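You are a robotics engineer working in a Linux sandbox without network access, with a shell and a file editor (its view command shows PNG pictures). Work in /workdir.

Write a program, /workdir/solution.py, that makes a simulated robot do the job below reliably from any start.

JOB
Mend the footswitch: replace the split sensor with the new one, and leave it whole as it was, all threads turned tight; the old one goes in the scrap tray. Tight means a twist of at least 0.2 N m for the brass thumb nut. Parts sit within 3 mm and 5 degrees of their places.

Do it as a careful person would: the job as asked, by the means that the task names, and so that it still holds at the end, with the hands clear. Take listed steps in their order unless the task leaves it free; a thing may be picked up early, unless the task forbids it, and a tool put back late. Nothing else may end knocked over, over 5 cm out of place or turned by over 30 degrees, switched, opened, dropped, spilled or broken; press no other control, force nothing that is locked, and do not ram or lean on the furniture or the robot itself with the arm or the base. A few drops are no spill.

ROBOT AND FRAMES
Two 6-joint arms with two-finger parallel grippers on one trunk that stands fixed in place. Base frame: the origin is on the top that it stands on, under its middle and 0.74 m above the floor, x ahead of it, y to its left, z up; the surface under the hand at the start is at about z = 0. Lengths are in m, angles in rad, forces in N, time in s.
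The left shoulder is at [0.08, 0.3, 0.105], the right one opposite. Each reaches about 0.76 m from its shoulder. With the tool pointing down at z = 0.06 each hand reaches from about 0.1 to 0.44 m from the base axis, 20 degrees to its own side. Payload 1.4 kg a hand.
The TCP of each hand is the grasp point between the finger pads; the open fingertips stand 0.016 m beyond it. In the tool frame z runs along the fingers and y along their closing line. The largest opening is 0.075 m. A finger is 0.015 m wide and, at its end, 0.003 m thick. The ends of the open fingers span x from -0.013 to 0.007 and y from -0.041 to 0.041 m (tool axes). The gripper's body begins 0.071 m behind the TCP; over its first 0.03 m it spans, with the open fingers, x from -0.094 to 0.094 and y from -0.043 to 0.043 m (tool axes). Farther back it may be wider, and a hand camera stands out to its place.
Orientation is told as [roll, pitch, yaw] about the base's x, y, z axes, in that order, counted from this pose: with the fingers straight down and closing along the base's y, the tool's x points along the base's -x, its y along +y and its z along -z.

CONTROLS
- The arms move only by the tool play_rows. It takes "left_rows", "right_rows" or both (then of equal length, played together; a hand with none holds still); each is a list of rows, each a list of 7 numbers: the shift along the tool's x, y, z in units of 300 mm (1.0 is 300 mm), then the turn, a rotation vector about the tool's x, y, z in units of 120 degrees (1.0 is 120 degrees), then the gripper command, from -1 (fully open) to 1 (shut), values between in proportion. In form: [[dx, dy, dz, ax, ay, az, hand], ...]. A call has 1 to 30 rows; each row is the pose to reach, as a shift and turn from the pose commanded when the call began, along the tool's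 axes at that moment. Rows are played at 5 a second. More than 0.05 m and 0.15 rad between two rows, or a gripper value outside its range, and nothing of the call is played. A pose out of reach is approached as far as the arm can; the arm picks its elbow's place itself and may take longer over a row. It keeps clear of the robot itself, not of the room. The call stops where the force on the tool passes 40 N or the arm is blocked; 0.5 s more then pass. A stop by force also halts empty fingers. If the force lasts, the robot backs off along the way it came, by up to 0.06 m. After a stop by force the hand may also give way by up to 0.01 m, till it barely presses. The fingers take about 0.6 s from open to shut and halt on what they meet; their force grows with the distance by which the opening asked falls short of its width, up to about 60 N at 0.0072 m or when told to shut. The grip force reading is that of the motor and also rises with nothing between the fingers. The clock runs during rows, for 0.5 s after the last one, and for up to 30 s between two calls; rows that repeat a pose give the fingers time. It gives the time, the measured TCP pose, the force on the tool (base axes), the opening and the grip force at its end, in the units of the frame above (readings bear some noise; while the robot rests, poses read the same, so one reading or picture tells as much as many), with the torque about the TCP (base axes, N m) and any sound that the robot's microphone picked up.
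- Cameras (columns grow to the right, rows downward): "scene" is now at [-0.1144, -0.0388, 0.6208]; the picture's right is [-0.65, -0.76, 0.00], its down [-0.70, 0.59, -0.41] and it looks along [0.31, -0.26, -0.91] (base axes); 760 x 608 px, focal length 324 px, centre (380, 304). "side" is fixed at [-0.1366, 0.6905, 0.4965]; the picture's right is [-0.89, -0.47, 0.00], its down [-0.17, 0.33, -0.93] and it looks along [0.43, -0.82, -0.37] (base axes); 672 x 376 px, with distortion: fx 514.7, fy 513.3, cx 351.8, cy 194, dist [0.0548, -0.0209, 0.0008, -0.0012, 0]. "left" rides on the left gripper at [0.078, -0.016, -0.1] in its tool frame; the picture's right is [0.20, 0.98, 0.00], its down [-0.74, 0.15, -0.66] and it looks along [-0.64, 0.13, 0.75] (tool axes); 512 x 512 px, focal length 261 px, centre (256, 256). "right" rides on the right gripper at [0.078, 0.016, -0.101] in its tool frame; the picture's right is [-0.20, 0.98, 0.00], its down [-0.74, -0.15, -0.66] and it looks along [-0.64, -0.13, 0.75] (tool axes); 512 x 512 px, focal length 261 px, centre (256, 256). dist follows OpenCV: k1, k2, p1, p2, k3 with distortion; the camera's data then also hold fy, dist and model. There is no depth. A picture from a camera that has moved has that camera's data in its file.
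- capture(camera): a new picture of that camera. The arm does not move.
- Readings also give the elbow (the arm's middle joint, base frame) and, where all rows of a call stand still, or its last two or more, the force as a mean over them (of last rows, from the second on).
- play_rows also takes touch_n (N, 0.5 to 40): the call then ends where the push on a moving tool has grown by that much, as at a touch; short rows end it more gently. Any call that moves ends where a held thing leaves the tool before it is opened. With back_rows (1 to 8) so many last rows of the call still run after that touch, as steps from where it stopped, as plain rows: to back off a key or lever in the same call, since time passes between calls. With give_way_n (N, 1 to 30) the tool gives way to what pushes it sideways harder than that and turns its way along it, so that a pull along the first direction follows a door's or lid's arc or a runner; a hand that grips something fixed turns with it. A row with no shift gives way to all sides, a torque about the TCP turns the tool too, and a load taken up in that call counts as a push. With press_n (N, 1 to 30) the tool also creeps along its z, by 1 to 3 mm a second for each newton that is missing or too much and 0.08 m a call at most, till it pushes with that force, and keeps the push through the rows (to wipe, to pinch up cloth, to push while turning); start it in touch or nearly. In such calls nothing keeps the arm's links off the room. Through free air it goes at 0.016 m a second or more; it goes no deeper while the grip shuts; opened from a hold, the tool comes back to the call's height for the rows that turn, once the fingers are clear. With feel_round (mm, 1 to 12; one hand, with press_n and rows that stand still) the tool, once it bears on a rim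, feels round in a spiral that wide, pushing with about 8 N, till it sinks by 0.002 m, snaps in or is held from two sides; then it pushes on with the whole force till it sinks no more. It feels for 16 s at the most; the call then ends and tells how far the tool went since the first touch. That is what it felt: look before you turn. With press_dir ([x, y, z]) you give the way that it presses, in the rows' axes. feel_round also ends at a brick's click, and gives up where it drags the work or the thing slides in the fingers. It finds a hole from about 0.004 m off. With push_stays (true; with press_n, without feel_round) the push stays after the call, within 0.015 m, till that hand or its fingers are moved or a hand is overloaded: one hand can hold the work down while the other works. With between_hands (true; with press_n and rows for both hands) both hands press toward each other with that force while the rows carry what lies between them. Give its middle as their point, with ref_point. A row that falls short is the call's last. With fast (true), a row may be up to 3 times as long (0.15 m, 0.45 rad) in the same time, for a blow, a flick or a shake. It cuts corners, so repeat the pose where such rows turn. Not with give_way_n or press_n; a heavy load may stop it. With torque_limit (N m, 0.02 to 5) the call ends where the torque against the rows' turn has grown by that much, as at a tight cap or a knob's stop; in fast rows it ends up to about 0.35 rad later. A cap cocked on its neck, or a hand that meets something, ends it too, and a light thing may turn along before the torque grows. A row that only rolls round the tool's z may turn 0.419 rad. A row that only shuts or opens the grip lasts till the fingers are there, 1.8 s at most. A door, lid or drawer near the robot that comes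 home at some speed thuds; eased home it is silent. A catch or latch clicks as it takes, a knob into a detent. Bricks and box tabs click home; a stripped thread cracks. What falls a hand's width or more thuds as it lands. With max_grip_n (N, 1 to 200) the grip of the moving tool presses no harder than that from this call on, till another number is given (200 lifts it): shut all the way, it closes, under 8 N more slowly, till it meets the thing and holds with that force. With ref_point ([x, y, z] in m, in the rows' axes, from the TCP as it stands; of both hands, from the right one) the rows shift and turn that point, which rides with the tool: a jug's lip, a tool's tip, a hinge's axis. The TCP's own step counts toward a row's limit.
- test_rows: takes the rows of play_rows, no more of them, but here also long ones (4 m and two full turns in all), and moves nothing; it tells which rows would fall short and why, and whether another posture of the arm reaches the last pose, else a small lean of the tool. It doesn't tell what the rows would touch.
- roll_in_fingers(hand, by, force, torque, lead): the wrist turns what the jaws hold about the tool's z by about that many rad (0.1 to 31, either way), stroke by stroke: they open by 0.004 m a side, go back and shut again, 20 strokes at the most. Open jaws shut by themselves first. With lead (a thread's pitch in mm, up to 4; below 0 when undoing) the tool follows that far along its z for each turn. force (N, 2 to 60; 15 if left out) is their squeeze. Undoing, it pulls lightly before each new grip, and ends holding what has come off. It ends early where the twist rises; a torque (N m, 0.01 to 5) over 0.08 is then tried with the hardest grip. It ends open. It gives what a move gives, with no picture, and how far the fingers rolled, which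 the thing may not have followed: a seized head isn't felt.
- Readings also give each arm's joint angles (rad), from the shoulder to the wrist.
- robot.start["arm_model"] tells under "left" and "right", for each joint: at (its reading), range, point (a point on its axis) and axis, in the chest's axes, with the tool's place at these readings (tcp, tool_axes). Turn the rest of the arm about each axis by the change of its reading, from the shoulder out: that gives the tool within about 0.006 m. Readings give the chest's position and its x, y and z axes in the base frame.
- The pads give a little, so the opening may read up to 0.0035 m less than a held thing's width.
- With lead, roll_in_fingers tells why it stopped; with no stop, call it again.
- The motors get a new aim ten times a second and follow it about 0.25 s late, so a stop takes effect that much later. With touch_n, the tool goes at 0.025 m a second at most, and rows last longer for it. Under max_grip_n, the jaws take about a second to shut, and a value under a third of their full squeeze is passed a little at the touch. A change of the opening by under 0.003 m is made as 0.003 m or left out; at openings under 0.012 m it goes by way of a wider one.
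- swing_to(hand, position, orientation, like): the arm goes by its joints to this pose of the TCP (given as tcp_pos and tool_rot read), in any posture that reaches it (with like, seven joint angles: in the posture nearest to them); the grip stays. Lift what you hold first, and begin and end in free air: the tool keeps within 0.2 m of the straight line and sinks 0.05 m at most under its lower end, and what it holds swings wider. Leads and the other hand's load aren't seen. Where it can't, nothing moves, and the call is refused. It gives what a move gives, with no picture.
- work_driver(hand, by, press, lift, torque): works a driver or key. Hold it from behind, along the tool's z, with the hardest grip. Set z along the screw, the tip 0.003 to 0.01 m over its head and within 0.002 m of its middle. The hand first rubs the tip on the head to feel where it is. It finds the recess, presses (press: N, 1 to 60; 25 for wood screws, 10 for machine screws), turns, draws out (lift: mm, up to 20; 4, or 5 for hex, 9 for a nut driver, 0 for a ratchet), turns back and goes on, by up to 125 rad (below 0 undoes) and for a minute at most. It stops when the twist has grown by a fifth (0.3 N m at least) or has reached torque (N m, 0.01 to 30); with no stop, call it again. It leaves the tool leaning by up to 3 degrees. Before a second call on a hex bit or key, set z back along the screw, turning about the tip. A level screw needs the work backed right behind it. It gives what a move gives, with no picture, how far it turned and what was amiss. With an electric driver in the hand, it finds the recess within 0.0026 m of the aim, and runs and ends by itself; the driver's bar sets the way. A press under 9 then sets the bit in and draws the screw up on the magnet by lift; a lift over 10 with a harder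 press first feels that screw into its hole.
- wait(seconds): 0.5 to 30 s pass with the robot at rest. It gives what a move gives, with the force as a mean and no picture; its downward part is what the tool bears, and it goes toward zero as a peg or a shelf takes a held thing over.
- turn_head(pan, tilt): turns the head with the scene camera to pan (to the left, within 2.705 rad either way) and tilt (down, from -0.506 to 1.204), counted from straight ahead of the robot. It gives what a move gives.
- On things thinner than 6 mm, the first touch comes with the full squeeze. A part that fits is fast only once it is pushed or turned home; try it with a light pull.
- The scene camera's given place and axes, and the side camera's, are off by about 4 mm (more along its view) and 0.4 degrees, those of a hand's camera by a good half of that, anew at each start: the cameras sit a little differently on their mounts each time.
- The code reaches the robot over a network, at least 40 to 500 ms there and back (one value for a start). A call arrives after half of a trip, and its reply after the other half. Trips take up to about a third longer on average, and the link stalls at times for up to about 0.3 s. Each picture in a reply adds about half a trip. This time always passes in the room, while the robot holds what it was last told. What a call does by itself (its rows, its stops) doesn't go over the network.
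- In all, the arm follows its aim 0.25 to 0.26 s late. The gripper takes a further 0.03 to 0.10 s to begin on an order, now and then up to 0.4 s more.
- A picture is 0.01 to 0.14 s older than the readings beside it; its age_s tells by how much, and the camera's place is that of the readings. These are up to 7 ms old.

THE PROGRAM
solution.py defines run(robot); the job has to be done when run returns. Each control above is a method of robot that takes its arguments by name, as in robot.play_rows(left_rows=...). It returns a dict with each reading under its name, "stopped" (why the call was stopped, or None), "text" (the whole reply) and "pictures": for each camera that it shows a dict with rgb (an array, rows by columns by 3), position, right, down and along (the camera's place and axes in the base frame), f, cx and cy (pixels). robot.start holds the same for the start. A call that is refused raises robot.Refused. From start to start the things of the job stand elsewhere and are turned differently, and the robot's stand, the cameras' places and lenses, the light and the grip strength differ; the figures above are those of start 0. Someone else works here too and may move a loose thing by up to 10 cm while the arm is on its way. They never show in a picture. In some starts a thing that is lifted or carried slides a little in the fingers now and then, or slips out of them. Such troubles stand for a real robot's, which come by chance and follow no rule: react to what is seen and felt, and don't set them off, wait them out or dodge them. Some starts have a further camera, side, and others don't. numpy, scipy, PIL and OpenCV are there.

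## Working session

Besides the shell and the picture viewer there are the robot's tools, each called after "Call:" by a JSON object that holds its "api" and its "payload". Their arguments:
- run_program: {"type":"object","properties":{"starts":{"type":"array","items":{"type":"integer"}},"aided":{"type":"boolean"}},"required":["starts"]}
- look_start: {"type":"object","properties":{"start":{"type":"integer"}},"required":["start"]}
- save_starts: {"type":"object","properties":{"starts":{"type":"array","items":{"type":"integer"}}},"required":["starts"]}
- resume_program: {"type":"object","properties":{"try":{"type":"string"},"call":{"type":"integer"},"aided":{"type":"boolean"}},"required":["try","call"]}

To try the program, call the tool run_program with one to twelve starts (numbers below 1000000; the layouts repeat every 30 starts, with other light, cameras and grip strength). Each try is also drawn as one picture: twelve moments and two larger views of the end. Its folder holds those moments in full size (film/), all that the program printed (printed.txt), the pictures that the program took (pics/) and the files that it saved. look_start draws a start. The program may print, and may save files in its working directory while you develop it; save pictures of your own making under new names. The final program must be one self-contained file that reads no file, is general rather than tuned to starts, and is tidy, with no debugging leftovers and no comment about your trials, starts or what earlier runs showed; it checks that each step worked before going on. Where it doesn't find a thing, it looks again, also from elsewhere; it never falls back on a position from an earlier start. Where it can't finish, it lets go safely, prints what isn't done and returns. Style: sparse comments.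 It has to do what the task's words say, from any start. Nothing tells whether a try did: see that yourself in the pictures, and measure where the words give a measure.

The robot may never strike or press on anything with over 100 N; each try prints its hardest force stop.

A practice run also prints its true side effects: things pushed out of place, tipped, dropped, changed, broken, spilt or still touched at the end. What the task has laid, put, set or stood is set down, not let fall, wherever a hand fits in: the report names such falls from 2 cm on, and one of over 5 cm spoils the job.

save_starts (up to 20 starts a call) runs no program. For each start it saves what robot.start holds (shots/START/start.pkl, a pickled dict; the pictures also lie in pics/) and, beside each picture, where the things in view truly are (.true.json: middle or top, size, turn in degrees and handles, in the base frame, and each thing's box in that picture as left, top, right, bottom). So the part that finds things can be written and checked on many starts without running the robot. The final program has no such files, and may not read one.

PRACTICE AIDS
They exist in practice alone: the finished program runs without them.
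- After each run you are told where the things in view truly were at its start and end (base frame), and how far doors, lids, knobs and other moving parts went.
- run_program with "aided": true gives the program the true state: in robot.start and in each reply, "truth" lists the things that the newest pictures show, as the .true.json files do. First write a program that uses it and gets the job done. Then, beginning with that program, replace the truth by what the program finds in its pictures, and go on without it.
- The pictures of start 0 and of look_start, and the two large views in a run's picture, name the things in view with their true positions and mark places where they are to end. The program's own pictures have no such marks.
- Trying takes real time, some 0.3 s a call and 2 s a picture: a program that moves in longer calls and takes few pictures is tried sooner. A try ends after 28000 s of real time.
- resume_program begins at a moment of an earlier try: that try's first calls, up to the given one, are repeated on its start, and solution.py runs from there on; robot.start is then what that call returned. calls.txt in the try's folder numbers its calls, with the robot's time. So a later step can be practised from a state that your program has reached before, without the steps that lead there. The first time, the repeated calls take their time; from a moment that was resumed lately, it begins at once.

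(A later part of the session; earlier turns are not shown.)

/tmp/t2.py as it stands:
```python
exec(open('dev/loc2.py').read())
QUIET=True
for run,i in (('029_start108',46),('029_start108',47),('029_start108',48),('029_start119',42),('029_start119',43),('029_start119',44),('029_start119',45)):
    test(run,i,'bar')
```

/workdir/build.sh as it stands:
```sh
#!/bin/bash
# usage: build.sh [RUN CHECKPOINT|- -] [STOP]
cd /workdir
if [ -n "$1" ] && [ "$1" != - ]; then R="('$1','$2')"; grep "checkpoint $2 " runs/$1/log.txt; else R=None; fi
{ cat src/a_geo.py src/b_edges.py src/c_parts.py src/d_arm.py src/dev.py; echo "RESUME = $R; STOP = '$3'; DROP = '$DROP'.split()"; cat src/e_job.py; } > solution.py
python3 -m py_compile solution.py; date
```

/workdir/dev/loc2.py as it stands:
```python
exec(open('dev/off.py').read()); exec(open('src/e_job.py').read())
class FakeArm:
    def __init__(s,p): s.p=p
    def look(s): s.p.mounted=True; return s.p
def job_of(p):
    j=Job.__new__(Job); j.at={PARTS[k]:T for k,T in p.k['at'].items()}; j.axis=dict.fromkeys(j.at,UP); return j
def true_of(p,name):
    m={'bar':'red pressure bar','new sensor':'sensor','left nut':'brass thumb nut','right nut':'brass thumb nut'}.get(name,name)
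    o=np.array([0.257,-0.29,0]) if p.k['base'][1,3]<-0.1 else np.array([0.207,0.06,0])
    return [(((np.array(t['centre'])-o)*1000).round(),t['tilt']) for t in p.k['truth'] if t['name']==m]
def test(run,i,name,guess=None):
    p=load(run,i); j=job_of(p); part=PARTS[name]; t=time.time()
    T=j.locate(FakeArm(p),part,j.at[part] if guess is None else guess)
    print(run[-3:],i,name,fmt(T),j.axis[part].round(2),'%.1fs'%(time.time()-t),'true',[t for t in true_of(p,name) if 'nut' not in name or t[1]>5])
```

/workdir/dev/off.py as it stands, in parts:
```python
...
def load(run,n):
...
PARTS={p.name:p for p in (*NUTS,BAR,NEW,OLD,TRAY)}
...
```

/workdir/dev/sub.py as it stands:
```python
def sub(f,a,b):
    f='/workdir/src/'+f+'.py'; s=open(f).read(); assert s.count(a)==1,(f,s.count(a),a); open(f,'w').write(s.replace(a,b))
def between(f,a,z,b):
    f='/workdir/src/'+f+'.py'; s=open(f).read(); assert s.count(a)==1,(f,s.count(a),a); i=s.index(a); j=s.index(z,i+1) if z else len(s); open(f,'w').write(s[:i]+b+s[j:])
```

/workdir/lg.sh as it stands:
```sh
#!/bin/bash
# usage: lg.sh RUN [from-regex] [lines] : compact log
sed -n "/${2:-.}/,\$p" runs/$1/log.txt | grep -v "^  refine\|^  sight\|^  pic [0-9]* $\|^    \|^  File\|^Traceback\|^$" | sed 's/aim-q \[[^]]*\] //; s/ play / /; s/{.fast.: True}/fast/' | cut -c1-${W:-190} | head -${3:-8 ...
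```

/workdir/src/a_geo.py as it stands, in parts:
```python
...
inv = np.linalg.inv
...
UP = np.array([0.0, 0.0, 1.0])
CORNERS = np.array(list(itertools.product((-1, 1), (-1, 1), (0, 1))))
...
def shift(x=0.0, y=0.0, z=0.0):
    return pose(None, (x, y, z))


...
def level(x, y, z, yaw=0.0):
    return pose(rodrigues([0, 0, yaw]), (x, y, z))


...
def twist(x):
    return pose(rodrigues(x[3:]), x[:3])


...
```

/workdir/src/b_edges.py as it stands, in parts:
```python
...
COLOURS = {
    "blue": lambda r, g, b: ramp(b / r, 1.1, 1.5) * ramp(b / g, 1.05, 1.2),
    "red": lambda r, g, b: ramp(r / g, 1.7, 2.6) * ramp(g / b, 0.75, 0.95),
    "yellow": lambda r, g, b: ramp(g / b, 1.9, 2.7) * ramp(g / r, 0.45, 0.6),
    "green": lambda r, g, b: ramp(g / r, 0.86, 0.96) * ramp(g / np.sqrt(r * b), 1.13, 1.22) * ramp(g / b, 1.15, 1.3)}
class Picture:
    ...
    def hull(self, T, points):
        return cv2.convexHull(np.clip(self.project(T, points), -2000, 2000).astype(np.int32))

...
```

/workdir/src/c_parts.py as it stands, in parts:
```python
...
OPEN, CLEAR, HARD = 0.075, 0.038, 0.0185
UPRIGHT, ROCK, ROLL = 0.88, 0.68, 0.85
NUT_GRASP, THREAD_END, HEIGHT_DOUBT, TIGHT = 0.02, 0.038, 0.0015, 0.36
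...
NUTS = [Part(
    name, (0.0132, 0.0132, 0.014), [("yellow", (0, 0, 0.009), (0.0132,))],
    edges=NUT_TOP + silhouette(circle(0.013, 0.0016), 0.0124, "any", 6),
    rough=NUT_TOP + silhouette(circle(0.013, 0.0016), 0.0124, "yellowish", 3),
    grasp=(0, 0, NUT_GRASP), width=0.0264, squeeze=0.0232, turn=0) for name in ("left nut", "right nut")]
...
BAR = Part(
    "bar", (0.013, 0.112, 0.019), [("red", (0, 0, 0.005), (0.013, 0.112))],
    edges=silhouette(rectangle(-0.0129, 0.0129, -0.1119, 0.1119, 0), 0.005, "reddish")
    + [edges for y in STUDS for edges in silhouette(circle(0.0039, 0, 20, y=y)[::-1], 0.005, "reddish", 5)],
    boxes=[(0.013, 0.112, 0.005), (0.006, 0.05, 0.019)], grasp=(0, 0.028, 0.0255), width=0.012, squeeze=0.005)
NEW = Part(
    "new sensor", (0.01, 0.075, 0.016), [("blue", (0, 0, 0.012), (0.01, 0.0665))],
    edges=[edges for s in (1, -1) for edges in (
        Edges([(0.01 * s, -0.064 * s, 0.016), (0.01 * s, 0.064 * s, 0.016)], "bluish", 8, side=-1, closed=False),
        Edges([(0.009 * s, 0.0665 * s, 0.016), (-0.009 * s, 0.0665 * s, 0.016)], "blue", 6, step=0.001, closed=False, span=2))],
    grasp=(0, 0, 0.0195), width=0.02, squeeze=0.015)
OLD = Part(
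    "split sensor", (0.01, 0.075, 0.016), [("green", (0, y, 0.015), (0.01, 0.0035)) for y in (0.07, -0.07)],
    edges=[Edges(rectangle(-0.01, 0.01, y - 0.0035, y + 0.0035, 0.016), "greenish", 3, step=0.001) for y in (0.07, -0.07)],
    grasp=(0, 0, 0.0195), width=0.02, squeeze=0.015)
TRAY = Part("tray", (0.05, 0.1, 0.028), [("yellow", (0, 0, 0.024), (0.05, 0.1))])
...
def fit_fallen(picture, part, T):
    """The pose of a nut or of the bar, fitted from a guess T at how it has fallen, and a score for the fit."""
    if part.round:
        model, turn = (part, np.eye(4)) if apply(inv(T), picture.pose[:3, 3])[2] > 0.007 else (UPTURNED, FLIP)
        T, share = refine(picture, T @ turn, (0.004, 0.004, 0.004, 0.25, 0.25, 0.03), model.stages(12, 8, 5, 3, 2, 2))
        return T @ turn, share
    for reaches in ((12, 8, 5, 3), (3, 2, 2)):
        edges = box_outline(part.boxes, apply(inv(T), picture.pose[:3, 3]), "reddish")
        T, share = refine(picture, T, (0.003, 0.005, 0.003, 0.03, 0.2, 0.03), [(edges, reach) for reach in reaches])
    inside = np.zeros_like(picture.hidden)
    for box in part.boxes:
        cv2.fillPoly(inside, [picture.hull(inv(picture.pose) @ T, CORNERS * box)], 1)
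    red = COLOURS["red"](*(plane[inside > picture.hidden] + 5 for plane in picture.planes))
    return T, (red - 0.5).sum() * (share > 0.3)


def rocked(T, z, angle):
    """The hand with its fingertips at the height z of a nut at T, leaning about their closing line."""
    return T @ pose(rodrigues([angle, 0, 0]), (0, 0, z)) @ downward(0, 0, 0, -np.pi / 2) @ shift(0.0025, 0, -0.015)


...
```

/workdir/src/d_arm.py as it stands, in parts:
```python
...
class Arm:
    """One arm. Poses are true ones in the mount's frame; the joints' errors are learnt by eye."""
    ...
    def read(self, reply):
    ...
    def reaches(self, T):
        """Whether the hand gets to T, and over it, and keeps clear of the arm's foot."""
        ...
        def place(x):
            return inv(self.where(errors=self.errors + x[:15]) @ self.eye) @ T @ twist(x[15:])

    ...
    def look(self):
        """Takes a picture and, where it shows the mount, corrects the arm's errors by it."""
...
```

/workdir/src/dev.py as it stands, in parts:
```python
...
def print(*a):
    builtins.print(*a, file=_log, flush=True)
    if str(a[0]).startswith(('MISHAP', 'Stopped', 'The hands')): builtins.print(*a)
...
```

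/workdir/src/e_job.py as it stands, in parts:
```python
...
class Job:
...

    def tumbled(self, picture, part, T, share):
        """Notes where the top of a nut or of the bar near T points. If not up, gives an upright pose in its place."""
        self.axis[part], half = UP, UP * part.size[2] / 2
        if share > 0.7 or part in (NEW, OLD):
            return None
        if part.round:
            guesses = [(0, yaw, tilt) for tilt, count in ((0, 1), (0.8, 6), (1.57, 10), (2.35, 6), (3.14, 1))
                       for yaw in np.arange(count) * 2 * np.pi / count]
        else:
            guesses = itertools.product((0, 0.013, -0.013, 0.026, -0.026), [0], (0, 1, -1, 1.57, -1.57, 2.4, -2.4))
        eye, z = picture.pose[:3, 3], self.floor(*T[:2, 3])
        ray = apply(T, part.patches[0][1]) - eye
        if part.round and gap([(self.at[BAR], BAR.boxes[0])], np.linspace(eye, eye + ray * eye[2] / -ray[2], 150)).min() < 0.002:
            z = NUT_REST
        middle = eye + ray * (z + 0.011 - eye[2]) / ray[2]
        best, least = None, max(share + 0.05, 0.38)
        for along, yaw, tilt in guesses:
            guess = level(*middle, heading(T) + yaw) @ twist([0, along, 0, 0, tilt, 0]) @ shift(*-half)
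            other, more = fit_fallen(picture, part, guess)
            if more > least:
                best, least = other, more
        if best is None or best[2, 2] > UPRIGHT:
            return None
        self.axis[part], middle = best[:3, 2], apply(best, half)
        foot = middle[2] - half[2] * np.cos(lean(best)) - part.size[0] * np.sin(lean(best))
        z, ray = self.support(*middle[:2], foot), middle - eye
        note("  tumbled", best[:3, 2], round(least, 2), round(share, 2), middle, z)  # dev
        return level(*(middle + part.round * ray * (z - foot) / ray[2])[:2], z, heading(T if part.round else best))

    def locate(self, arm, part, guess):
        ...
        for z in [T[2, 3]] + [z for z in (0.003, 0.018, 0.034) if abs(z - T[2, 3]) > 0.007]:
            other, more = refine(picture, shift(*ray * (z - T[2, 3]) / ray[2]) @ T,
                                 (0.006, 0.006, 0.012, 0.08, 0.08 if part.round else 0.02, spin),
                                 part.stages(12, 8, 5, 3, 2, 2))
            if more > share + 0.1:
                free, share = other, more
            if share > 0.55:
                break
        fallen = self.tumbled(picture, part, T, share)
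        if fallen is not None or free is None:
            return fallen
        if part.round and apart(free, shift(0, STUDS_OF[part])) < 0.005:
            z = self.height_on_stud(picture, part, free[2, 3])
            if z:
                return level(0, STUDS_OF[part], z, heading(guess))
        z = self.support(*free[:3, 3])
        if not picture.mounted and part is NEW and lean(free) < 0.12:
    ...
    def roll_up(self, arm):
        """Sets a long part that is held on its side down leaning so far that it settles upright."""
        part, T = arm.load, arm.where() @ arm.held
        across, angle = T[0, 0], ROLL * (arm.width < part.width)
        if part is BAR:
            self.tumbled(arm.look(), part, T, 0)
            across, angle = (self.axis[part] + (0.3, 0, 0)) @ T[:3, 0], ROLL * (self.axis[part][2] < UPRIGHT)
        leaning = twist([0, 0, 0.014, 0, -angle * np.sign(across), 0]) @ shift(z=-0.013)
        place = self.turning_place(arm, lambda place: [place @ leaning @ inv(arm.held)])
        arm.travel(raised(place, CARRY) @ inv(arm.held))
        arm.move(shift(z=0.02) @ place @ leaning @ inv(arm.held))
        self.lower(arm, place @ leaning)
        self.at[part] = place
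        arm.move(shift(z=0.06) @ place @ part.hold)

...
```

```bash
cd /workdir && python3 - <<'E'
exec(open('/workdir/dev/sub.py').read())
between('c_parts','''    inside = np.zeros_like(picture.hidden)''','def rocked','''    return T, red_within(picture, T) * (share > 0.3 and T[2, 2] > -0.62)


def red_within(picture, T):
    """By how many pixels red outweighs other colours within the outline of the bar at T."""
    inside = np.zeros_like(picture.hidden)
    for box in BAR.boxes:
        cv2.fillPoly(inside, [picture.hull(inv(picture.pose) @ T, CORNERS * box)], 1)
    return (COLOURS["red"](*(plane[inside > picture.hidden] + 5 for plane in picture.planes)) - 0.5).sum()


''')
between('e_job','    def tumbled','''        eye, z = picture''','''    def tumbled(self, picture, part, T, upright=None, share=0):
        """Notes where the top of a nut or of the bar near T points. If not up, gives an upright pose in its place.

        upright is the best pose that was found for it as it should lie, and share how well that fits.
        """
        self.axis[part], half = UP, UP * part.size[2] / 2
        if part.round and share < 0.7:
            least = max(share + 0.05, 0.38)
            guesses = [(0, yaw, tilt) for tilt, count in ((0, 1), (0.8, 6), (1.57, 10), (2.35, 6), (3.14, 1))
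                       for yaw in np.arange(count) * 2 * np.pi / count]
        elif part is BAR and share < 0.55:
            least = 300 if upright is None else max(300, 1.1 * red_within(picture, upright))
            guesses = itertools.product((0, 0.013, -0.013, 0.026, -0.026), [0], (0, 1, -1, 1.57, -1.57, 2, -2))
        else:
            return None
''')
sub('e_job','''        middle = eye + ray * (z + 0.011 - eye[2]) / ray[2]
        best, least = None, max(share + 0.05, 0.38)
''','''        middle, best = eye + ray * (z + 0.011 - eye[2]) / ray[2], None
''')
sub('e_job','self.tumbled(picture, part, T, share)','self.tumbled(picture, part, T, free, share)')
sub('e_job','self.tumbled(arm.look(), part, T, 0)','self.tumbled(arm.look(), part, T)')
E
cat > dev/feas.py <<'E'
exec(open('dev/off.py').read()); exec(open('src/e_job.py').read())
def restore(path):
    at, head, arms, n = pickle.load(open(path, 'rb'))
    job = Job.__new__(Job); job.arms = []; job.head = head; job.axis = dict.fromkeys((*NUTS, BAR, NEW, OLD, TRAY), UP)
    job.at = {PARTS[k]: T for k, T in at.items()}
    for a in arms:
        arm = Arm.__new__(Arm); arm.__dict__.update(a); arm.things = job.at; arm.load = None; job.arms.append(arm)
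    job.arm = job.arms[0]
    return job
E
cat > /tmp/t3.py <<'E'
exec(open('dev/feas.py').read())
for run in ('030_start119','030_start121','030_start129'):
    j=restore(f'runs/{run}/cp_undo1.pkl'); arm=j.arm; print(run,arm.hand)
    for ang in (0.65,0.85):
      for yaw in (0,np.pi,np.pi/2,-np.pi/2):
        for s in (1,-1):
            leaning = twist([0, 0, 0.014, 0, ang*s, 0]) @ shift(z=-0.013)
            ok=[]
            places=itertools.product((0.085,0.1,0.115),(-0.05,0,0.05,0.1,0.15,0.2)) if yaw in (0,np.pi) else itertools.product((-0.02,0.02),(0.19,0.24,0.29,-0.17))
            for x,y in places:
                P=level(x,y,0,yaw)
                if all(arm.reaches(T) for T in (P@BAR.hold,P@leaning@BAR.hold)): ok.append((int(x*1000),int(y*1000)))
            d=-(level(0,0,0,yaw)@leaning@BAR.hold)[:2,2]
            print(' ',ang,round(np.degrees(yaw)),'body towards',d.round(1),ok)
E
python3 /tmp/t3.py
```

```text
030_start119 left
  0.65 0 body towards [ 0.6 -0. ] []
  0.65 0 body towards [-0.6 -0. ] [(85, -50), (85, 0), (85, 50), (85, 100), (85, 150), (85, 200), (100, -50), (100, 0), (100, 50), (100, 100), (100, 150), (100, 200), (115, -50), (115, 0), (115, 50), (115, 100), (115, 150), (115, 200)]
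  0.65 180 body towards [-0.6  0. ] [(85, 200), (100, 200), (115, 150), (115, 200)]
  0.65 180 body towards [ 0.6 -0. ] []
  0.65 90 body towards [0.  0.6] [(-20, -170), (20, -170)]
  0.65 90 body towards [-0.  -0.6] []
  0.65 -90 body towards [ 0.  -0.6] []
  0.65 -90 body towards [-0.   0.6] [(-20, -170), (20, -170)]
  0.85 0 body towards [ 0.8 -0. ] []
  0.85 0 body towards [-0.8 -0. ] [(85, -50), (85, 0), (85, 50), (85, 100), (85, 150), (100, -50), (100, 0), (100, 50), (100, 100), (100, 150), (115, -50), (115, 0), (115, 50), (115, 100), (115, 150)]
  0.85 180 body towards [-0.8  0. ] [(115, 150)]
  0.85 180 body towards [ 0.8 -0. ] []
  0.85 90 body towards [0.  0.8] [(-20, -170), (20, -170)]
  0.85 90 body towards [-0.  -0.8] []
  0.85 -90 body towards [ 0.  -0.8] []
  0.85 -90 body towards [-0.   0.8] [(-20, -170), (20, -170)]
030_start121 right
  0.65 0 body towards [ 0.6 -0. ] []
  0.65 0 body towards [-0.6 -0. ] [(85, -50), (85, 0), (85, 50), (85, 100), (100, -50), (100, 0), (100, 50), (100, 100), (115, -50), (115, 0), (115, 50), (115, 100)]
  0.65 180 body towards [-0.6  0. ] [(85, -50), (85, 0), (85, 50), (85, 100), (85, 150), (85, 200), (100, -50), (100, 0), (100, 50), (100, 100), (100, 150), (100, 200), (115, -50), (115, 0), (115, 50), (115, 100), (115, 150), (115, 200)]
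  0.65 180 body towards [ 0.6 -0. ] []
  0.65 90 body towards [0.  0.6] [(-20, -170), (20, -170)]
  0.65 90 body towards [-0.  -0.6] [(-20, 190), (-20, 240), (-20, 290), (20, 190), (20, 240), (20, 290)]
  0.65 -90 body towards [ 0.  -0.6] []
  0.65 -90 body towards [-0.   0.6] []
  0.85 0 body towards [ 0.8 -0. ] []
  0.85 0 body towards [-0.8 -0. ] [(85, -50), (85, 0), (85, 50), (85, 100), (100, -50), (100, 0), (100, 50), (100, 100), (115, -50), (115, 0), (115, 50), (115, 100)]
  0.85 180 body towards [-0.8  0. ] [(85, -50), (85, 0), (85, 50), (85, 100), (85, 150), (85, 200), (100, -50), (100, 0), (100, 50), (100, 100), (100, 150), (100, 200), (115, -50), (115, 0), (115, 50), (115, 100), (115, 150), (115, 200)]
  0.85 180 body towards [ 0.8 -0. ] []
  0.85 90 body towards [0.  0.8] [(-20, -170), (20, -170)]
  0.85 90 body towards [-0.  -0.8] [(-20, 190), (-20, 240), (-20, 290), (20, 190), (20, 240), (20, 290)]
  0.85 -90 body towards [ 0.  -0.8] []
  0.85 -90 body towards [-0.   0.8] []
030_start129 right
  0.65 0 body towards [ 0.6 -0. ] []
  0.65 0 body towards [-0.6 -0. ] [(85, -50), (85, 0), (85, 50), (85, 100), (100, -50), (100, 0), (100, 50), (100, 100), (100, 150), (115, -50), (115, 0), (115, 50), (115, 100), (115, 150)]
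  0.65 180 body towards [-0.6  0. ] [(85, -50), (85, 0), (85, 50), (85, 100), (85, 150), (85, 200), (100, -50), (100, 0), (100, 50), (100, 100), (100, 150), (100, 200), (115, -50), (115, 0), (115, 50), (115, 100), (115, 150), (115, 200)]
  0.65 180 body towards [ 0.6 -0. ] []
  0.65 90 body towards [0.  0.6] [(-20, -170), (20, -170)]
  0.65 90 body towards [-0.  -0.6] [(-20, 190), (-20, 240), (-20, 290), (20, 190), (20, 240), (20, 290)]
  0.65 -90 body towards [ 0.  -0.6] []
  0.65 -90 body towards [-0.   0.6] []
  0.85 0 body towards [ 0.8 -0. ] []
  0.85 0 body towards [-0.8 -0. ] [(85, -50), (85, 0), (85, 50), (85, 100), (85, 150), (100, -50), (100, 0), (100, 50), (100, 100), (100, 150), (115, -50), (115, 0), (115, 50), (115, 100), (115, 150)]
  0.85 180 body towards [-0.8  0. ] [(85, -50), (85, 0), (85, 50), (85, 100), (85, 150), (85, 200), (100, -50), (100, 0), (100, 50), (100, 100), (100, 150), (100, 200), (115, -50), (115, 0), (115, 50), (115, 100), (115, 150), (115, 200)]
  0.85 180 body towards [ 0.8 -0. ] []
  0.85 90 body towards [0.  0.8] [(-20, -170), (20, -170)]
  0.85 90 body towards [-0.  -0.8] [(-20, 190), (-20, 240), (-20, 290), (20, 190), (20, 240), (20, 290)]
  0.85 -90 body towards [ 0.  -0.8] []
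  0.85 -90 body towards [-0.   0.8] []
```

```bash
cd /workdir && python3 - <<'E'
exec(open('/workdir/dev/sub.py').read())
sub('c_parts','UPRIGHT, ROCK, ROLL = 0.88, 0.68, 0.85','UPRIGHT, ROCK, ROLL_BAR, ROLL_SENSOR = 0.88, 0.68, 0.65, 0.85')
sub('e_job','T[0, 0], ROLL * (arm.width','T[0, 0], ROLL_SENSOR * (arm.width')
sub('e_job','ROLL * (self.axis[part][2] < UPRIGHT)','ROLL_BAR * (self.axis[part][2] < UPRIGHT)')
E
python3 /tmp/t2.py && DROP="bar" ./build.sh - -
```

```text
108 46 bar [26.5 7.4 10.2|0.0 0.0 0.0] [0.99 0.   0.15] 5.4s true [(array([27.,  9., 25.]), 81)]
108 47 bar [26.9 7.9 10.2|0.0 0.0 0.1] [0.99 0.   0.12] 5.2s true [(array([27.,  9., 25.]), 81)]
108 48 bar [26.7 8.3 11.0|0.0 0.0 0.0] [ 0.99 -0.    0.12] 4.8s true [(array([27.,  9., 25.]), 81)]
119 42 bar [21.0 3.8 10.2|0.0 0.0 0.0] [0.87 0.   0.5 ] 5.1s true [(array([21.,  5., 27.]), 59)]
119 43 bar [21.9 5.4 10.2|0.0 0.0 -0.1] [0.87 0.   0.49] 5.6s true [(array([21.,  5., 27.]), 59)]
119 44 bar [20.6 2.8 11.0|0.0 0.0 0.1] [ 0.93  0.   -0.37] 5.4s true [(array([21.,  5., 27.]), 59)]
119 45 bar [21.5 4.9 10.2|0.0 0.0 -0.1] [ 0.87 -0.    0.49] 4.9s true [(array([21.,  5., 27.]), 59)]
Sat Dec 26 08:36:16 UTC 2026
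```

Call:
{"api": "run_program", "payload": {"starts": [108,119,113,122,131], "aided": true}}

```text
start 108: the program ran to its end; ended at 784 s after 394 calls; force stops 0; side effects: none; picture: runs/031_start108/film.png
truly, at the start (base frame, m): sensor middle [0.249, 0.412, 0.008], turned 37.0 degrees; red pressure bar middle [0.207, 0.06, 0.037], turned -90.0 degrees; brass thumb nut middle [0.207, 0.157, 0.039], turned -90.0 degrees; brass thumb nut middle [0.207, -0.037, 0.039], turned -90.0 degrees; split sensor middle [0.207, 0.06, 0.019], turned -90.0 degrees; scrap tray top [0.204, -0.195, 0.004], turned -88.0 degrees; footswitch leaflet middle [0.433, -0.245, 0.133], turned -75.0 degrees; teal t-shirt middle [0.48, 0.184, 0.046], its own corners (two of the hem, then the upper outer ends) [[0.579, 0.141, 0.002], [0.547, 0.16, 0.002], [0.577, 0.223, 0.031], [0.576, 0.21, 0.004]], the middle of its top edge [0.422, 0.205, 0.079], 13% lying open; scrap tray middle [0.204, -0.195, 0.014], turned -88.0 degrees; blue lead middle [0.294, -0.545, 0.003]; blue jack plug middle [0.167, -0.523, 0.007], turned 94.0 degrees; green lead middle [0.294, 0.57, 0.003]; sensor mount middle [0.207, 0.06, 0.022], turned -90.0 degrees; blue jack plug middle [0.167, -0.567, 0.007], turned -94.0 degrees; green jack plug middle [0.167, 0.548, 0.007], turned -101.0 degrees; empty drink can middle [0.002, -0.12, 0.058], turned -15.0 degrees
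truly, at the end (base frame, m): sensor middle [0.207, 0.06, 0.019], turned -90.0 degrees; red pressure bar middle [0.206, 0.061, 0.037], turned -90.0 degrees; brass thumb nut middle [0.207, 0.157, 0.039], turned -70.0 degrees; brass thumb nut middle [0.207, -0.037, 0.039], turned -139.0 degrees; split sensor middle [0.207, -0.197, 0.012], turned -90.0 degrees; scrap tray top [0.204, -0.195, 0.004], turned -88.0 degrees; footswitch leaflet middle [0.433, -0.245, 0.133], turned -76.0 degrees; blue jack plug middle [0.167, -0.523, 0.007], turned 94.0 degrees; blue lead middle [0.294, -0.545, 0.003]; scrap tray middle [0.204, -0.195, 0.014], turned -88.0 degrees; green lead middle [0.294, 0.57, 0.003]; green jack plug middle [0.167, 0.548, 0.007], turned -101.0 degrees; blue jack plug middle [0.167, -0.567, 0.007], turned -94.0 degrees; green jack plug middle [0.167, 0.592, 0.007], turned -111.0 degrees; teal t-shirt middle [0.48, 0.184, 0.046], its own corners (two of the hem, then the upper outer ends) [[0.579, 0.141, 0.002], [0.547, 0.16, 0.002], [0.577, 0.223, 0.031], [0.576, 0.21, 0.004]], the middle of its top edge [0.422, 0.205, 0.079], 13% lying open; yellow jack plug middle [0.167, 0.618, 0.007], turned -114.0 degrees
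MISHAP the bar slipped out
MISHAP the bar had fallen over
MISHAP the bar slipped out

start 119: the program ran to its end; ended at 371 s after 174 calls; force stops 0; side effects: none; picture: runs/031_start119/film.png
truly, at the start (base frame, m): sensor middle [0.201, 0.369, 0.008], turned -118.0 degrees; red pressure bar middle [0.207, 0.06, 0.037], turned -90.0 degrees; brass thumb nut middle [0.207, 0.157, 0.039], turned -90.0 degrees; brass thumb nut middle [0.207, -0.037, 0.039], turned -90.0 degrees; split sensor middle [0.207, 0.06, 0.019], turned -90.0 degrees; scrap tray top [0.198, -0.218, 0.004], turned -94.0 degrees; teal t-shirt middle [0.48, 0.184, 0.046], its own corners (two of the hem, then the upper outer ends) [[0.579, 0.141, 0.002], [0.547, 0.16, 0.002], [0.577, 0.223, 0.031], [0.576, 0.21, 0.004]], the middle of its top edge [0.422, 0.205, 0.079], 13% lying open; scrap tray middle [0.198, -0.218, 0.014], turned -94.0 degrees; footswitch leaflet middle [0.439, -0.166, 0.133], turned -99.0 degrees; blue lead middle [0.294, -0.545, 0.003]; blue jack plug middle [0.167, -0.523, 0.007], turned 94.0 degrees; green lead middle [0.294, 0.57, 0.003]; blue jack plug middle [0.167, -0.567, 0.007], turned -94.0 degrees; sensor mount middle [0.207, 0.06, 0.022], turned -90.0 degrees; green jack plug middle [0.167, 0.548, 0.007], turned -101.0 degrees; empty drink can middle [0.002, -0.12, 0.058], turned -15.0 degrees
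truly, at the end (base frame, m): sensor middle [0.201, 0.369, 0.008], turned -118.0 degrees; red pressure bar middle [0.228, 0.062, 0.022], turned -87.0 degrees; brass thumb nut middle [0.243, 0.171, 0.018], turned -17.0 degrees; brass thumb nut middle [0.244, -0.05, 0.018], turned 128.0 degrees; split sensor middle [0.207, 0.06, 0.019], turned -90.0 degrees; scrap tray top [0.198, -0.218, 0.004], turned -94.0 degrees; scrap tray middle [0.198, -0.218, 0.014], turned -94.0 degrees; footswitch leaflet middle [0.439, -0.166, 0.133], turned -99.0 degrees; green lead middle [0.294, 0.57, 0.003]; green jack plug middle [0.167, 0.548, 0.007], turned -101.0 degrees; blue lead middle [0.294, -0.545, 0.003]; green jack plug middle [0.167, 0.592, 0.007], turned -111.0 degrees; teal t-shirt middle [0.48, 0.184, 0.046], its own corners (two of the hem, then the upper outer ends) [[0.579, 0.141, 0.002], [0.547, 0.16, 0.002], [0.577, 0.223, 0.031], [0.576, 0.21, 0.004]], the middle of its top edge [0.422, 0.205, 0.079], 13% lying open; blue jack plug middle [0.167, -0.523, 0.007], turned 94.0 degrees; yellow jack plug middle [0.167, 0.618, 0.007], turned -114.0 degrees; blue jack plug middle [0.167, -0.567, 0.007], turned -94.0 degrees
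MISHAP the bar slipped out
MISHAP the fingers missed the bar
MISHAP the fingers missed the bar
MISHAP the fingers missed the bar
MISHAP the fingers missed the bar
MISHAP the fingers missed the bar
MISHAP the fingers missed the bar
MISHAP the fingers missed the bar
Stopped: the fingers missed the bar. Not done: take off the bar; scrap the split sensor; fit the new sensor; put back the bar; put back and tighten the left nut; put back and tighten the right nut.

start 113: the program ran to its end; ended at 736 s after 406 calls; force stops 0; side effects: team shirt was pushed out of place; picture: runs/031_start113/film.png
truly, at the start (base frame, m): sensor middle [0.211, 0.354, 0.008], turned 16.0 degrees; red pressure bar middle [0.207, 0.06, 0.037], turned -90.0 degrees; brass thumb nut middle [0.207, 0.157, 0.039], turned -90.0 degrees; brass thumb nut middle [0.207, -0.037, 0.039], turned -90.0 degrees; split sensor middle [0.207, 0.06, 0.019], turned -90.0 degrees; scrap tray top [0.21, -0.224, 0.004], turned -78.0 degrees; footswitch leaflet middle [0.496, -0.238, 0.133], turned -91.0 degrees; teal t-shirt middle [0.48, 0.184, 0.046], its own corners (two of the hem, then the upper outer ends) [[0.579, 0.141, 0.002], [0.547, 0.16, 0.002], [0.577, 0.223, 0.031], [0.576, 0.21, 0.004]], the middle of its top edge [0.422, 0.205, 0.079], 13% lying open; scrap tray middle [0.21, -0.224, 0.014], turned -78.0 degrees; blue lead middle [0.294, -0.545, 0.003]; green lead middle [0.294, 0.57, 0.003]; sensor mount middle [0.207, 0.06, 0.022], turned -90.0 degrees; blue jack plug middle [0.167, -0.523, 0.007], turned 94.0 degrees; green jack plug middle [0.167, 0.548, 0.007], turned -101.0 degrees; blue jack plug middle [0.167, -0.567, 0.007], turned -94.0 degrees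; yellow lead middle [0.294, 0.64, 0.003]
truly, at the end (base frame, m): sensor middle [0.206, 0.061, 0.019], turned -90.0 degrees; red pressure bar middle [0.206, 0.06, 0.037], turned -90.0 degrees; brass thumb nut middle [0.207, 0.157, 0.039], turned -67.0 degrees; brass thumb nut middle [0.207, -0.037, 0.039], turned -142.0 degrees; split sensor middle [0.211, -0.227, 0.012], turned -78.0 degrees; scrap tray top [0.21, -0.224, 0.004], turned -78.0 degrees; scrap tray middle [0.21, -0.224, 0.014], turned -78.0 degrees; blue lead middle [0.294, -0.545, 0.003]; blue jack plug middle [0.167, -0.523, 0.007], turned 94.0 degrees; teal t-shirt middle [0.434, 0.257, 0.031], its own corners (two of the hem, then the upper outer ends) [[0.579, 0.136, 0.002], [0.546, 0.161, 0.001], [0.537, 0.32, 0.023], [0.531, 0.274, 0.001]], the middle of its top edge [0.356, 0.333, 0.023], 17% lying open; green jack plug middle [0.167, 0.548, 0.007], turned -101.0 degrees; green lead middle [0.294, 0.57, 0.003]; footswitch leaflet middle [0.496, -0.238, 0.133], turned -91.0 degrees; blue jack plug middle [0.167, -0.567, 0.007], turned -94.0 degrees; green jack plug middle [0.167, 0.592, 0.007], turned -111.0 degrees; yellow jack plug middle [0.167, 0.618, 0.007], turned -114.0 degrees
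MISHAP the bar slipped out
MISHAP the bar had fallen over
MISHAP the bar slipped out

start 122: the program ran to its end; ended at 697 s after 365 calls; force stops 0; side effects: none; picture: runs/031_start122/film.png
truly, at the start (base frame, m): sensor middle [0.241, -0.002, 0.008], turned -120.0 degrees; red pressure bar middle [0.257, -0.29, 0.037], turned -90.0 degrees; brass thumb nut middle [0.257, -0.193, 0.039], turned -90.0 degrees; brass thumb nut middle [0.257, -0.387, 0.039], turned -90.0 degrees; split sensor middle [0.257, -0.29, 0.019], turned -90.0 degrees; scrap tray top [0.265, -0.565, 0.004], turned -85.0 degrees; yellow lead middle [0.344, 0.29, 0.003]; red lead middle [0.344, 0.36, 0.003]; green lead middle [0.344, 0.22, 0.003]; sensor mount middle [0.257, -0.29, 0.022], turned -90.0 degrees; teal t-shirt middle [0.53, -0.166, 0.046], its own corners (two of the hem, then the upper outer ends) [[0.629, -0.209, 0.002], [0.597, -0.19, 0.002], [0.627, -0.127, 0.031], [0.626, -0.14, 0.004]], the middle of its top edge [0.472, -0.145, 0.079], 13% lying open; yellow jack plug middle [0.217, 0.312, 0.007], turned -96.0 degrees; yellow jack plug middle [0.217, 0.268, 0.007], turned -114.0 degrees; red jack plug middle [0.217, 0.338, 0.007], turned -95.0 degrees; green jack plug middle [0.217, 0.242, 0.007], turned -111.0 degrees; red jack plug middle [0.217, 0.382, 0.007], turned -95.0 degrees
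truly, at the end (base frame, m): sensor middle [0.256, -0.291, 0.019], turned -90.0 degrees; red pressure bar middle [0.256, -0.291, 0.037], turned -90.0 degrees; brass thumb nut middle [0.257, -0.193, 0.039], turned -110.0 degrees; brass thumb nut middle [0.256, -0.387, 0.039], turned -106.0 degrees; split sensor middle [0.262, -0.571, 0.012], turned -82.0 degrees; scrap tray top [0.265, -0.565, 0.004], turned -85.0 degrees; yellow lead middle [0.344, 0.29, 0.003]; red lead middle [0.344, 0.36, 0.003]; sensor mount middle [0.256, -0.29, 0.022], turned -90.0 degrees; green lead middle [0.344, 0.22, 0.003]; yellow jack plug middle [0.217, 0.312, 0.007], turned -96.0 degrees; yellow jack plug middle [0.217, 0.268, 0.007], turned -114.0 degrees; red jack plug middle [0.217, 0.338, 0.007], turned -95.0 degrees; green jack plug middle [0.217, 0.242, 0.007], turned -111.0 degrees; red jack plug middle [0.217, 0.382, 0.007], turned -95.0 degrees; green jack plug middle [0.217, 0.198, 0.007], turned -101.0 degrees
MISHAP the bar slipped out
MISHAP the bar had fallen over
MISHAP the bar slipped out

start 131: the program ran to its end; ended at 702 s after 374 calls; force stops 0; side effects: none; picture: runs/031_start131/film.png
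truly, at the start (base frame, m): sensor middle [0.224, 0.315, 0.008], turned 4.0 degrees; red pressure bar middle [0.207, 0.06, 0.037], turned -90.0 degrees; brass thumb nut middle [0.207, 0.157, 0.039], turned -90.0 degrees; brass thumb nut middle [0.207, -0.037, 0.039], turned -90.0 degrees; split sensor middle [0.207, 0.06, 0.019], turned -90.0 degrees; scrap tray top [0.204, -0.206, 0.004], turned -97.0 degrees; teal t-shirt middle [0.48, 0.184, 0.046], its own corners (two of the hem, then the upper outer ends) [[0.579, 0.141, 0.002], [0.547, 0.16, 0.002], [0.577, 0.223, 0.031], [0.576, 0.21, 0.004]], the middle of its top edge [0.422, 0.205, 0.079], 13% lying open; scrap tray middle [0.204, -0.206, 0.014], turned -97.0 degrees; footswitch leaflet middle [0.423, -0.142, 0.133], turned -88.0 degrees; blue lead middle [0.294, -0.545, 0.003]; blue jack plug middle [0.167, -0.523, 0.007], turned 94.0 degrees; green lead middle [0.294, 0.57, 0.003]; blue jack plug middle [0.167, -0.567, 0.007], turned -94.0 degrees; sensor mount middle [0.207, 0.06, 0.022], turned -90.0 degrees; green jack plug middle [0.167, 0.548, 0.007], turned -101.0 degrees; empty drink can middle [0.002, -0.12, 0.058], turned -15.0 degrees
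truly, at the end (base frame, m): sensor middle [0.207, 0.061, 0.019], turned -90.0 degrees; red pressure bar middle [0.207, 0.061, 0.037], turned -90.0 degrees; brass thumb nut middle [0.207, 0.157, 0.039], turned -60.0 degrees; brass thumb nut middle [0.207, -0.037, 0.039], turned 84.0 degrees; split sensor middle [0.206, -0.204, 0.012], turned -88.0 degrees; scrap tray top [0.204, -0.207, 0.004], turned -97.0 degrees; scrap tray middle [0.204, -0.207, 0.014], turned -97.0 degrees; blue lead middle [0.294, -0.545, 0.003]; blue jack plug middle [0.167, -0.523, 0.007], turned 94.0 degrees; green lead middle [0.294, 0.57, 0.003]; footswitch leaflet middle [0.423, -0.142, 0.133], turned -88.0 degrees; blue jack plug middle [0.167, -0.567, 0.007], turned -94.0 degrees; yellow lead middle [0.294, 0.64, 0.003]; teal t-shirt middle [0.48, 0.184, 0.046], its own corners (two of the hem, then the upper outer ends) [[0.579, 0.141, 0.002], [0.547, 0.16, 0.002], [0.577, 0.223, 0.031], [0.576, 0.21, 0.004]], the middle of its top edge [0.422, 0.205, 0.079], 13% lying open; sensor mount middle [0.207, 0.06, 0.022], turned -90.0 degrees; empty drink can middle [0.002, -0.12, 0.058], turned -15.0 degrees
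MISHAP the bar slipped out
MISHAP the bar slipped out
MISHAP the bar slipped out
```

```bash
cd /workdir && W=170 ./lg.sh 031_start113 "DROP bar" 75; echo; echo ------; W=170 ./lg.sh 031_start119 "DROP bar" 50
```

```text
DROP bar [86.7 40.9 47.6|0.2 0.2 0.0]
  212s l 3  [85.4 70.8 73.2|-0.1 0.1 -89.7] w20.5 F [-1.4, -0.7, 0.3] M 0.02 G 0.0  
MISHAP the bar slipped out
ove(T, opening, pace=0.03 if apart(self.where(), T) > 0.008 else 0.015)
<run_path>.Mishap: the bar slipped out
  212s l 1  [85.3 70.8 73.2|-0.2 0.1 -89.7] w33.5 F [0.1, 0.2, 0.3] M 0.0 G 0.0  
  213s l 1  [83.6 71.8 78.7|-0.3 0.2 -89.8] w33.5 F [0.4, 0.3, -0.4] M 0.02 G 0.0  
  215s l 1  [83.9 69.9 83.9|-0.3 0.2 -90.1] w36.5 F [-1.1, 0.7, -0.6] M -0.04 G 0.1  
  pic 27 red pressure bar [0.31, 0.085, 0.01] yaw -87.0 tilt 117 z [-0.006, 0.026]
  spot bar [103.4 24.9 0.0|0.0 0.0 0.0] 0.36
  spot bar [105.4 22.9 0.0|0.0 0.0 4.0] 0.36
  tumbled [-904.26  -33.07 -425.69] 2014.89 0.38 [103.53  24.08   7.01] 0.0
  221s l 1  [100.3 53.8 85.0|0.1 0.0 -87.5] w36.5 F [-2.4, 3.0, -0.6] M -0.03 G 0.0  
  pic 28 red pressure bar [0.31, 0.085, 0.01] yaw -87.0 tilt 117 z [-0.006, 0.026]
  spot bar [105.5 22.1 0.0|0.0 0.0 4.0] 0.49
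  tumbled [-904.59  -36.19 -424.74] 3218.51 0.37 [103.32  23.74   7.25] 0.0
  229s l 3  [100.8 54.4 42.0|0.2 0.0 -87.6] w36.5 F [-0.2, -0.9, 0.1] M 0.02 G 0.1  
  pic 29 red pressure bar [0.31, 0.085, 0.01] yaw -87.0 tilt 117 z [-0.006, 0.026]
  spot bar [103.3 23.7 0.0|0.0 0.0 0.0] 0.37
  tumbled [-901.87  -34.97 -430.58] 3595.53 0.2 [103.55  22.98   7.1 ] 0.0
  236s l 2  [102.0 52.8 25.6|-0.3 -0.1 -87.2] w36.5 F [1.1, -0.1, 0.9] M -0.02 G 0.1  
  238s l 1  [102.7 53.1 27.2|-0.3 0.1 -87.3] w19.2 F [-2.2, 0.0, 3.1] M -0.08 G 52.9  
  238s l 1  [102.7 53.1 27.2|-0.3 0.1 -87.3] w19.2 F [-0.6, 0.5, 3.5] M -0.09 G 52.7  
  240s l 3  [101.8 55.2 30.7|-0.6 0.6 -87.7] w18.6 F [0.4, -0.3, -1.2] M 0.02 G 53.2  
  242s l 7  [100.3 55.1 71.8|-0.8 0.6 -87.4] w18.6 F [0.2, 0.6, -2.2] M 0.0 G 53.1  
  pic 30 red pressure bar [0.31, 0.087, 0.053] yaw -87.0 tilt 103 z [0.037, 0.069]
  held [1.9 2.2 1.7|0.1 0.3 0.2] 0.42 [100.7 25.5 44.2|0.5 0.4 2.6]
  pic 31 red pressure bar [0.31, 0.087, 0.053] yaw -87.0 tilt 103 z [0.038, 0.069]
  tumbled [-994.61  -45.81  -93.  ] 2236.98 0 [111.37   7.8   10.63] 0.0
  249s l 1  [100.1 56.9 73.7|-0.9 0.8 -87.2] w18.6 F [0.8, -1.8, -2.4] M -0.01 G 53.1  
  255s l 27  [99.8 120.2 73.1|-0.2 0.4 90.0] w18.3 F [2.4, -0.7, -1.5] M -0.11 G 52.9  
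  256s l 6  [87.9 120.7 44.4|-37.1 0.1 89.8] w18.3 F [0.4, 0.4, 0.0] M -0.01 G 53.0  
  257s l 1  [91.4 118.7 35.8|-38.3 0.2 89.7] w18.1 F [-0.4, 0.9, 2.8] M 0.01 G 53.5  
  258s l 1  [95.6 116.8 34.8|-39.2 1.1 90.0] w18.1 F [-0.5, -1.4, 4.1] M 0.02 G 52.6  
  259s l 1  [89.6 120.9 25.6|-37.4 0.5 90.4] w31.1 F [-1.5, -0.3, -0.4] M 0.04 G 0.2  
  261s l 6  [73.9 120.7 46.8|-37.3 0.5 90.3] w31.1 F [0.3, 2.3, -1.1] M -0.04 G 0.1  
  262s l 3  [73.2 122.5 81.4|-37.5 0.7 90.4] w31.1 F [-1.2, 1.1, -1.4] M 0.05 G 0.1  
  264s l 6  [98.4 123.1 85.1|-0.0 -0.0 90.3] w31.1 F [-1.2, -0.2, -0.7] M 0.06 G 0.1  
MISHAP the bar had fallen over
<run_path>.Mishap: the bar had fallen over
  265s l 1  [98.7 122.8 85.1|0.3 -0.0 90.1] w38.1 F [-1.0, 0.4, -0.5] M 0.02 G 0.1  
  267s l 1  [98.9 121.5 85.2|0.2 -0.0 89.9] w35.1 F [0.1, 0.4, -0.4] M 0.01 G 0.1  
  pic 32 red pressure bar [0.297, 0.203, 0.017] yaw 93.0 tilt 4 z [0.0, 0.035]
  spot bar [92.0 132.0 0.0|0.0 0.0 4.0] 0.88
  280s l 27  [90.9 156.5 86.9|-0.0 3.5 -87.3] w35.1 F [1.7, -1.4, 0.2] M 0.08 G 0.0  
  pic 33 red pressure bar [0.297, 0.203, 0.017] yaw 93.0 tilt 4 z [0.0, 0.035]
  spot bar [88.3 151.4 6.2|0.0 0.0 4.0] 0.6
  spot bar [88.3 151.4 6.2|0.0 0.0 4.0] 0.6
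  tumbled [853.34  25.68 520.72] 1882.23 0.48 [ 92.85 125.13  11.31] 0.0
  289s l 4  [92.5 154.8 42.4|-0.2 0.2 -87.8] w35.1 F [-0.8, -0.7, 1.4] M 0.04 G 0.1  
  pic 34 red pressure bar [0.297, 0.203, 0.017] yaw 93.0 tilt 4 z [0.0, 0.035]
  spot bar [88.8 147.1 0.0|0.0 0.0 4.0] 0.66
  spot bar [88.8 147.1 0.0|0.0 0.0 4.0] 0.66
  292s l 4  [92.1 154.1 78.7|-0.4 0.3 -87.9] w35.1 F [-0.6, 0.8, -1.0] M 0.05 G 0.0  
  292s l 1  [88.5 166.2 79.3|0.0 4.8 -87.4] w35.1 F [0.0, -0.2, 1.6] M 0.01 G 0.0  
  293s l 2  [89.1 167.2 49.3|-0.2 4.8 -87.3] w35.1 F [0.6, -0.4, 0.5] M 0.03 G 0.1  
  pic 35 red pressure bar [0.297, 0.203, 0.017] yaw 93.0 tilt 4 z [0.0, 0.035]
  spot bar [92.1 117.6 5.9|0.0 0.0 4.0] 0.58
  spot bar [92.1 99.6 5.9|0.0 0.0 4.0] 0.62
  302s l 3  [88.5 167.2 77.6|-0.5 4.9 -87.5] w35.1 F [1.2, 1.2, -1.1] M 0.01 G 0.1  
  303s l 2  [90.5 126.6 84.2|-0.1 -0.1 -87.4] w35.1 F [-2.1, 1.3, -0.7] M -0.02 G 0.0  
  pic 36 red pressure bar [0.297, 0.203, 0.017] yaw 93.0 tilt 4 z [0.0, 0.035]
  spot bar [92.3 123.3 0.0|0.0 0.0 4.0] 0.71
  spot bar [90.3 145.3 0.0|0.0 0.0 4.0] 0.75
  305s l 2  [88.4 171.0 89.6|-0.3 4.4 -87.5] w35.1 F [2.2, -2.0, 0.2] M 0.06 G 0.2  
  pic 37 red pressure bar [0.297, 0.203, 0.017] yaw 93.0 tilt 4 z [0.0, 0.035]
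  spot bar [90.8 142.2 5.9|0.0 0.0 4.0] 0.58
  314s l 3  [88.9 168.8 51.0|-0.3 4.6 -87.5] w35.1 F [-0.4, 0.4, 1.3] M -0.02 G 0.1  
  pic 38 red pressure bar [0.297, 0.203, 0.017] yaw 93.0 tilt 4 z [0.0, 0.035]
  spot bar [90.8 118.5 6.6|0.0 0.0 4.0] 0.58
  spot bar [92.8 98.5 6.6|0.0 0.0 4.0] 0.62
  317s l 3  [88.2 170.5 76.9|-0.7 4.8 -87.4] w35.1 F [0.2, -0.6, -0.9] M -0.04 G 0.1  
  318s l 2  [90.1 124.7 84.3|-0.2 -0.0 -87.9] w35.1 F [-0.9, 0.8, -0.5] M -0.01 G 0.1  
  pic 39 red pressure bar [0.297, 0.203, 0.017] yaw 93.0 tilt 4 z [0.0, 0.035]
  spot bar [92.6 121.5 0.0|0.0 0.0 4.0] 0.7

------
DROP bar [23.9 9.5 50.5|-0.2 -0.1 0.0]
  267s l 2  [45.1 50.9 74.8|0.0 0.1 -89.7] w19.6 F [-1.6, 2.0, -0.8] M 0.01 G 0.1  
MISHAP the bar slipped out
ove(T, opening, pace=0.03 if apart(self.where(), T) > 0.008 else 0.015)
<run_path>.Mishap: the bar slipped out
  268s l 1  [45.0 50.6 74.9|0.2 0.3 -89.7] w32.6 F [-0.4, 1.7, -0.3] M 0.01 G 0.0  
  270s l 1  [44.8 50.9 78.3|0.2 0.3 -89.7] w32.6 F [0.0, 0.2, -1.5] M -0.04 G 0.1  
  271s l 1  [44.5 50.9 89.9|-0.1 -0.1 -90.1] w35.4 F [0.6, -1.0, -0.7] M 0.04 G 0.1  
  pic 29 red pressure bar [0.228, 0.062, 0.022] yaw -87.0 tilt 176 z [0.011, 0.033]
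  spot bar [21.0 16.3 10.2|0.0 0.0 4.0] 0.56
  spot bar [21.0 0.3 10.2|0.0 0.0 4.0] 0.64
  275s l 2  [21.7 29.5 98.6|0.0 0.1 -87.4] w35.4 F [-0.3, 3.3, -1.7] M -0.01 G 0.0  
  pic 30 red pressure bar [0.228, 0.062, 0.022] yaw -87.0 tilt 176 z [0.011, 0.033]
  spot bar [22.0 1.7 27.0|0.0 0.0 4.0] 0.9
  278s l 3  [19.5 29.0 68.6|-0.2 0.1 -87.6] w35.4 F [-0.1, -0.7, 0.4] M 0.01 G 0.2  
  pic 31 red pressure bar [0.228, 0.062, 0.022] yaw -87.0 tilt 176 z [0.011, 0.033]
  spot bar [21.3 3.4 27.0|0.0 0.0 4.0] 0.89
  280s l 2  [20.5 29.8 54.1|0.0 0.1 -87.1] w35.4 F [0.4, -0.5, 1.5] M -0.07 G 0.1  
  282s l 1  [20.3 30.0 53.8|-0.1 0.2 -87.1] w5.1 F [0.1, 0.2, 1.4] M -0.02 G 0.1  
  283s l 1  [20.1 29.9 53.6|-0.1 0.2 -87.1] w0.0 F [-0.5, 0.2, 0.2] M -0.01 G 44.6  
MISHAP the fingers missed the bar
<run_path>.Mishap: the fingers missed the bar
  284s l 1  [19.7 30.1 53.4|-0.1 0.2 -86.8] w38.1 F [0.1, -0.1, -0.6] M 0.02 G 0.0  
  286s l 3  [18.2 29.3 79.7|-0.2 0.3 -86.9] w38.1 F [0.3, 1.2, -1.2] M -0.06 G 0.1  
  287s l 2  [20.8 31.3 101.7|0.0 0.4 -87.3] w35.0 F [-0.6, 0.2, -1.5] M 0.03 G 0.2  
  pic 32 red pressure bar [0.228, 0.062, 0.022] yaw -87.0 tilt 176 z [0.011, 0.033]
  spot bar [21.2 1.6 27.0|0.0 0.0 4.0] 0.9
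  290s l 3  [20.1 29.7 69.2|-0.1 0.2 -87.4] w35.0 F [0.1, -0.7, 1.6] M 0.03 G 0.0  
  pic 33 red pressure bar [0.228, 0.062, 0.022] yaw -87.0 tilt 176 z [0.011, 0.033]
  spot bar [21.4 1.5 27.0|0.0 0.0 4.0] 0.89
  293s l 2  [18.1 30.3 52.5|-0.1 0.2 -87.7] w35.0 F [-0.4, -1.2, 0.3] M 0.05 G 0.1  
  294s l 1  [17.6 30.8 52.1|-0.1 0.5 -87.7] w5.9 F [0.5, 0.6, 0.3] M 0.01 G 0.1  
  297s l 1  [18.1 30.7 51.9|-0.1 0.5 -87.8] w2.0 F [0.1, 0.8, -0.3] M 0.02 G 0.1  
MISHAP the fingers missed the bar
<run_path>.Mishap: the fingers missed the bar
  298s l 1  [18.2 30.8 51.9|-0.1 0.4 -87.7] w38.1 F [0.5, 0.0, 0.4] M 0.01 G 0.0  
  300s l 3  [15.8 29.7 79.7|-0.3 0.5 -87.6] w38.1 F [-0.3, 1.2, -1.7] M -0.01 G 0.1  
  301s l 2  [20.1 30.2 100.0|-0.1 0.4 -87.5] w35.0 F [-0.7, 0.5, -1.5] M 0.04 G 0.0  
  pic 34 red pressure bar [0.228, 0.062, 0.022] yaw -87.0 tilt 176 z [0.011, 0.033]
  spot bar [21.3 3.4 27.0|0.0 0.0 4.0] 0.9
  304s l 3  [18.7 28.8 69.8|0.1 -0.3 -87.5] w35.0 F [-0.3, 0.6, 0.4] M -0.02 G 0.0  
  pic 35 red pressure bar [0.228, 0.062, 0.022] yaw -87.0 tilt 176 z [0.011, 0.033]
  spot bar [21.4 1.6 27.0|0.0 0.0 4.0] 0.89
  307s l 2  [20.6 29.6 53.7|0.0 0.2 -87.5] w35.0 F [0.2, -0.7, 1.1] M 0.04 G 0.0  
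  308s l 1  [20.1 29.8 53.1|-0.1 0.3 -87.5] w5.9 F [0.3, 0.8, 0.1] M 0.04 G 0.1  
  310s l 1  [20.1 29.6 51.5|-0.1 0.3 -87.7] w2.0 F [0.9, -0.3, 0.9] M -0.02 G 0.0  
MISHAP the fingers missed the bar
<run_path>.Mishap: the fingers missed the bar
  312s l 1  [20.3 29.8 51.5|-0.1 0.3 -87.6] w37.8 F [0.2, -1.0, -0.3] M -0.01 G 0.1  
  313s l 3  [19.6 30.1 79.7|-0.4 0.5 -87.8] w37.8 F [-1.0, 1.2, -0.9] M -0.03 G 0.2  
```

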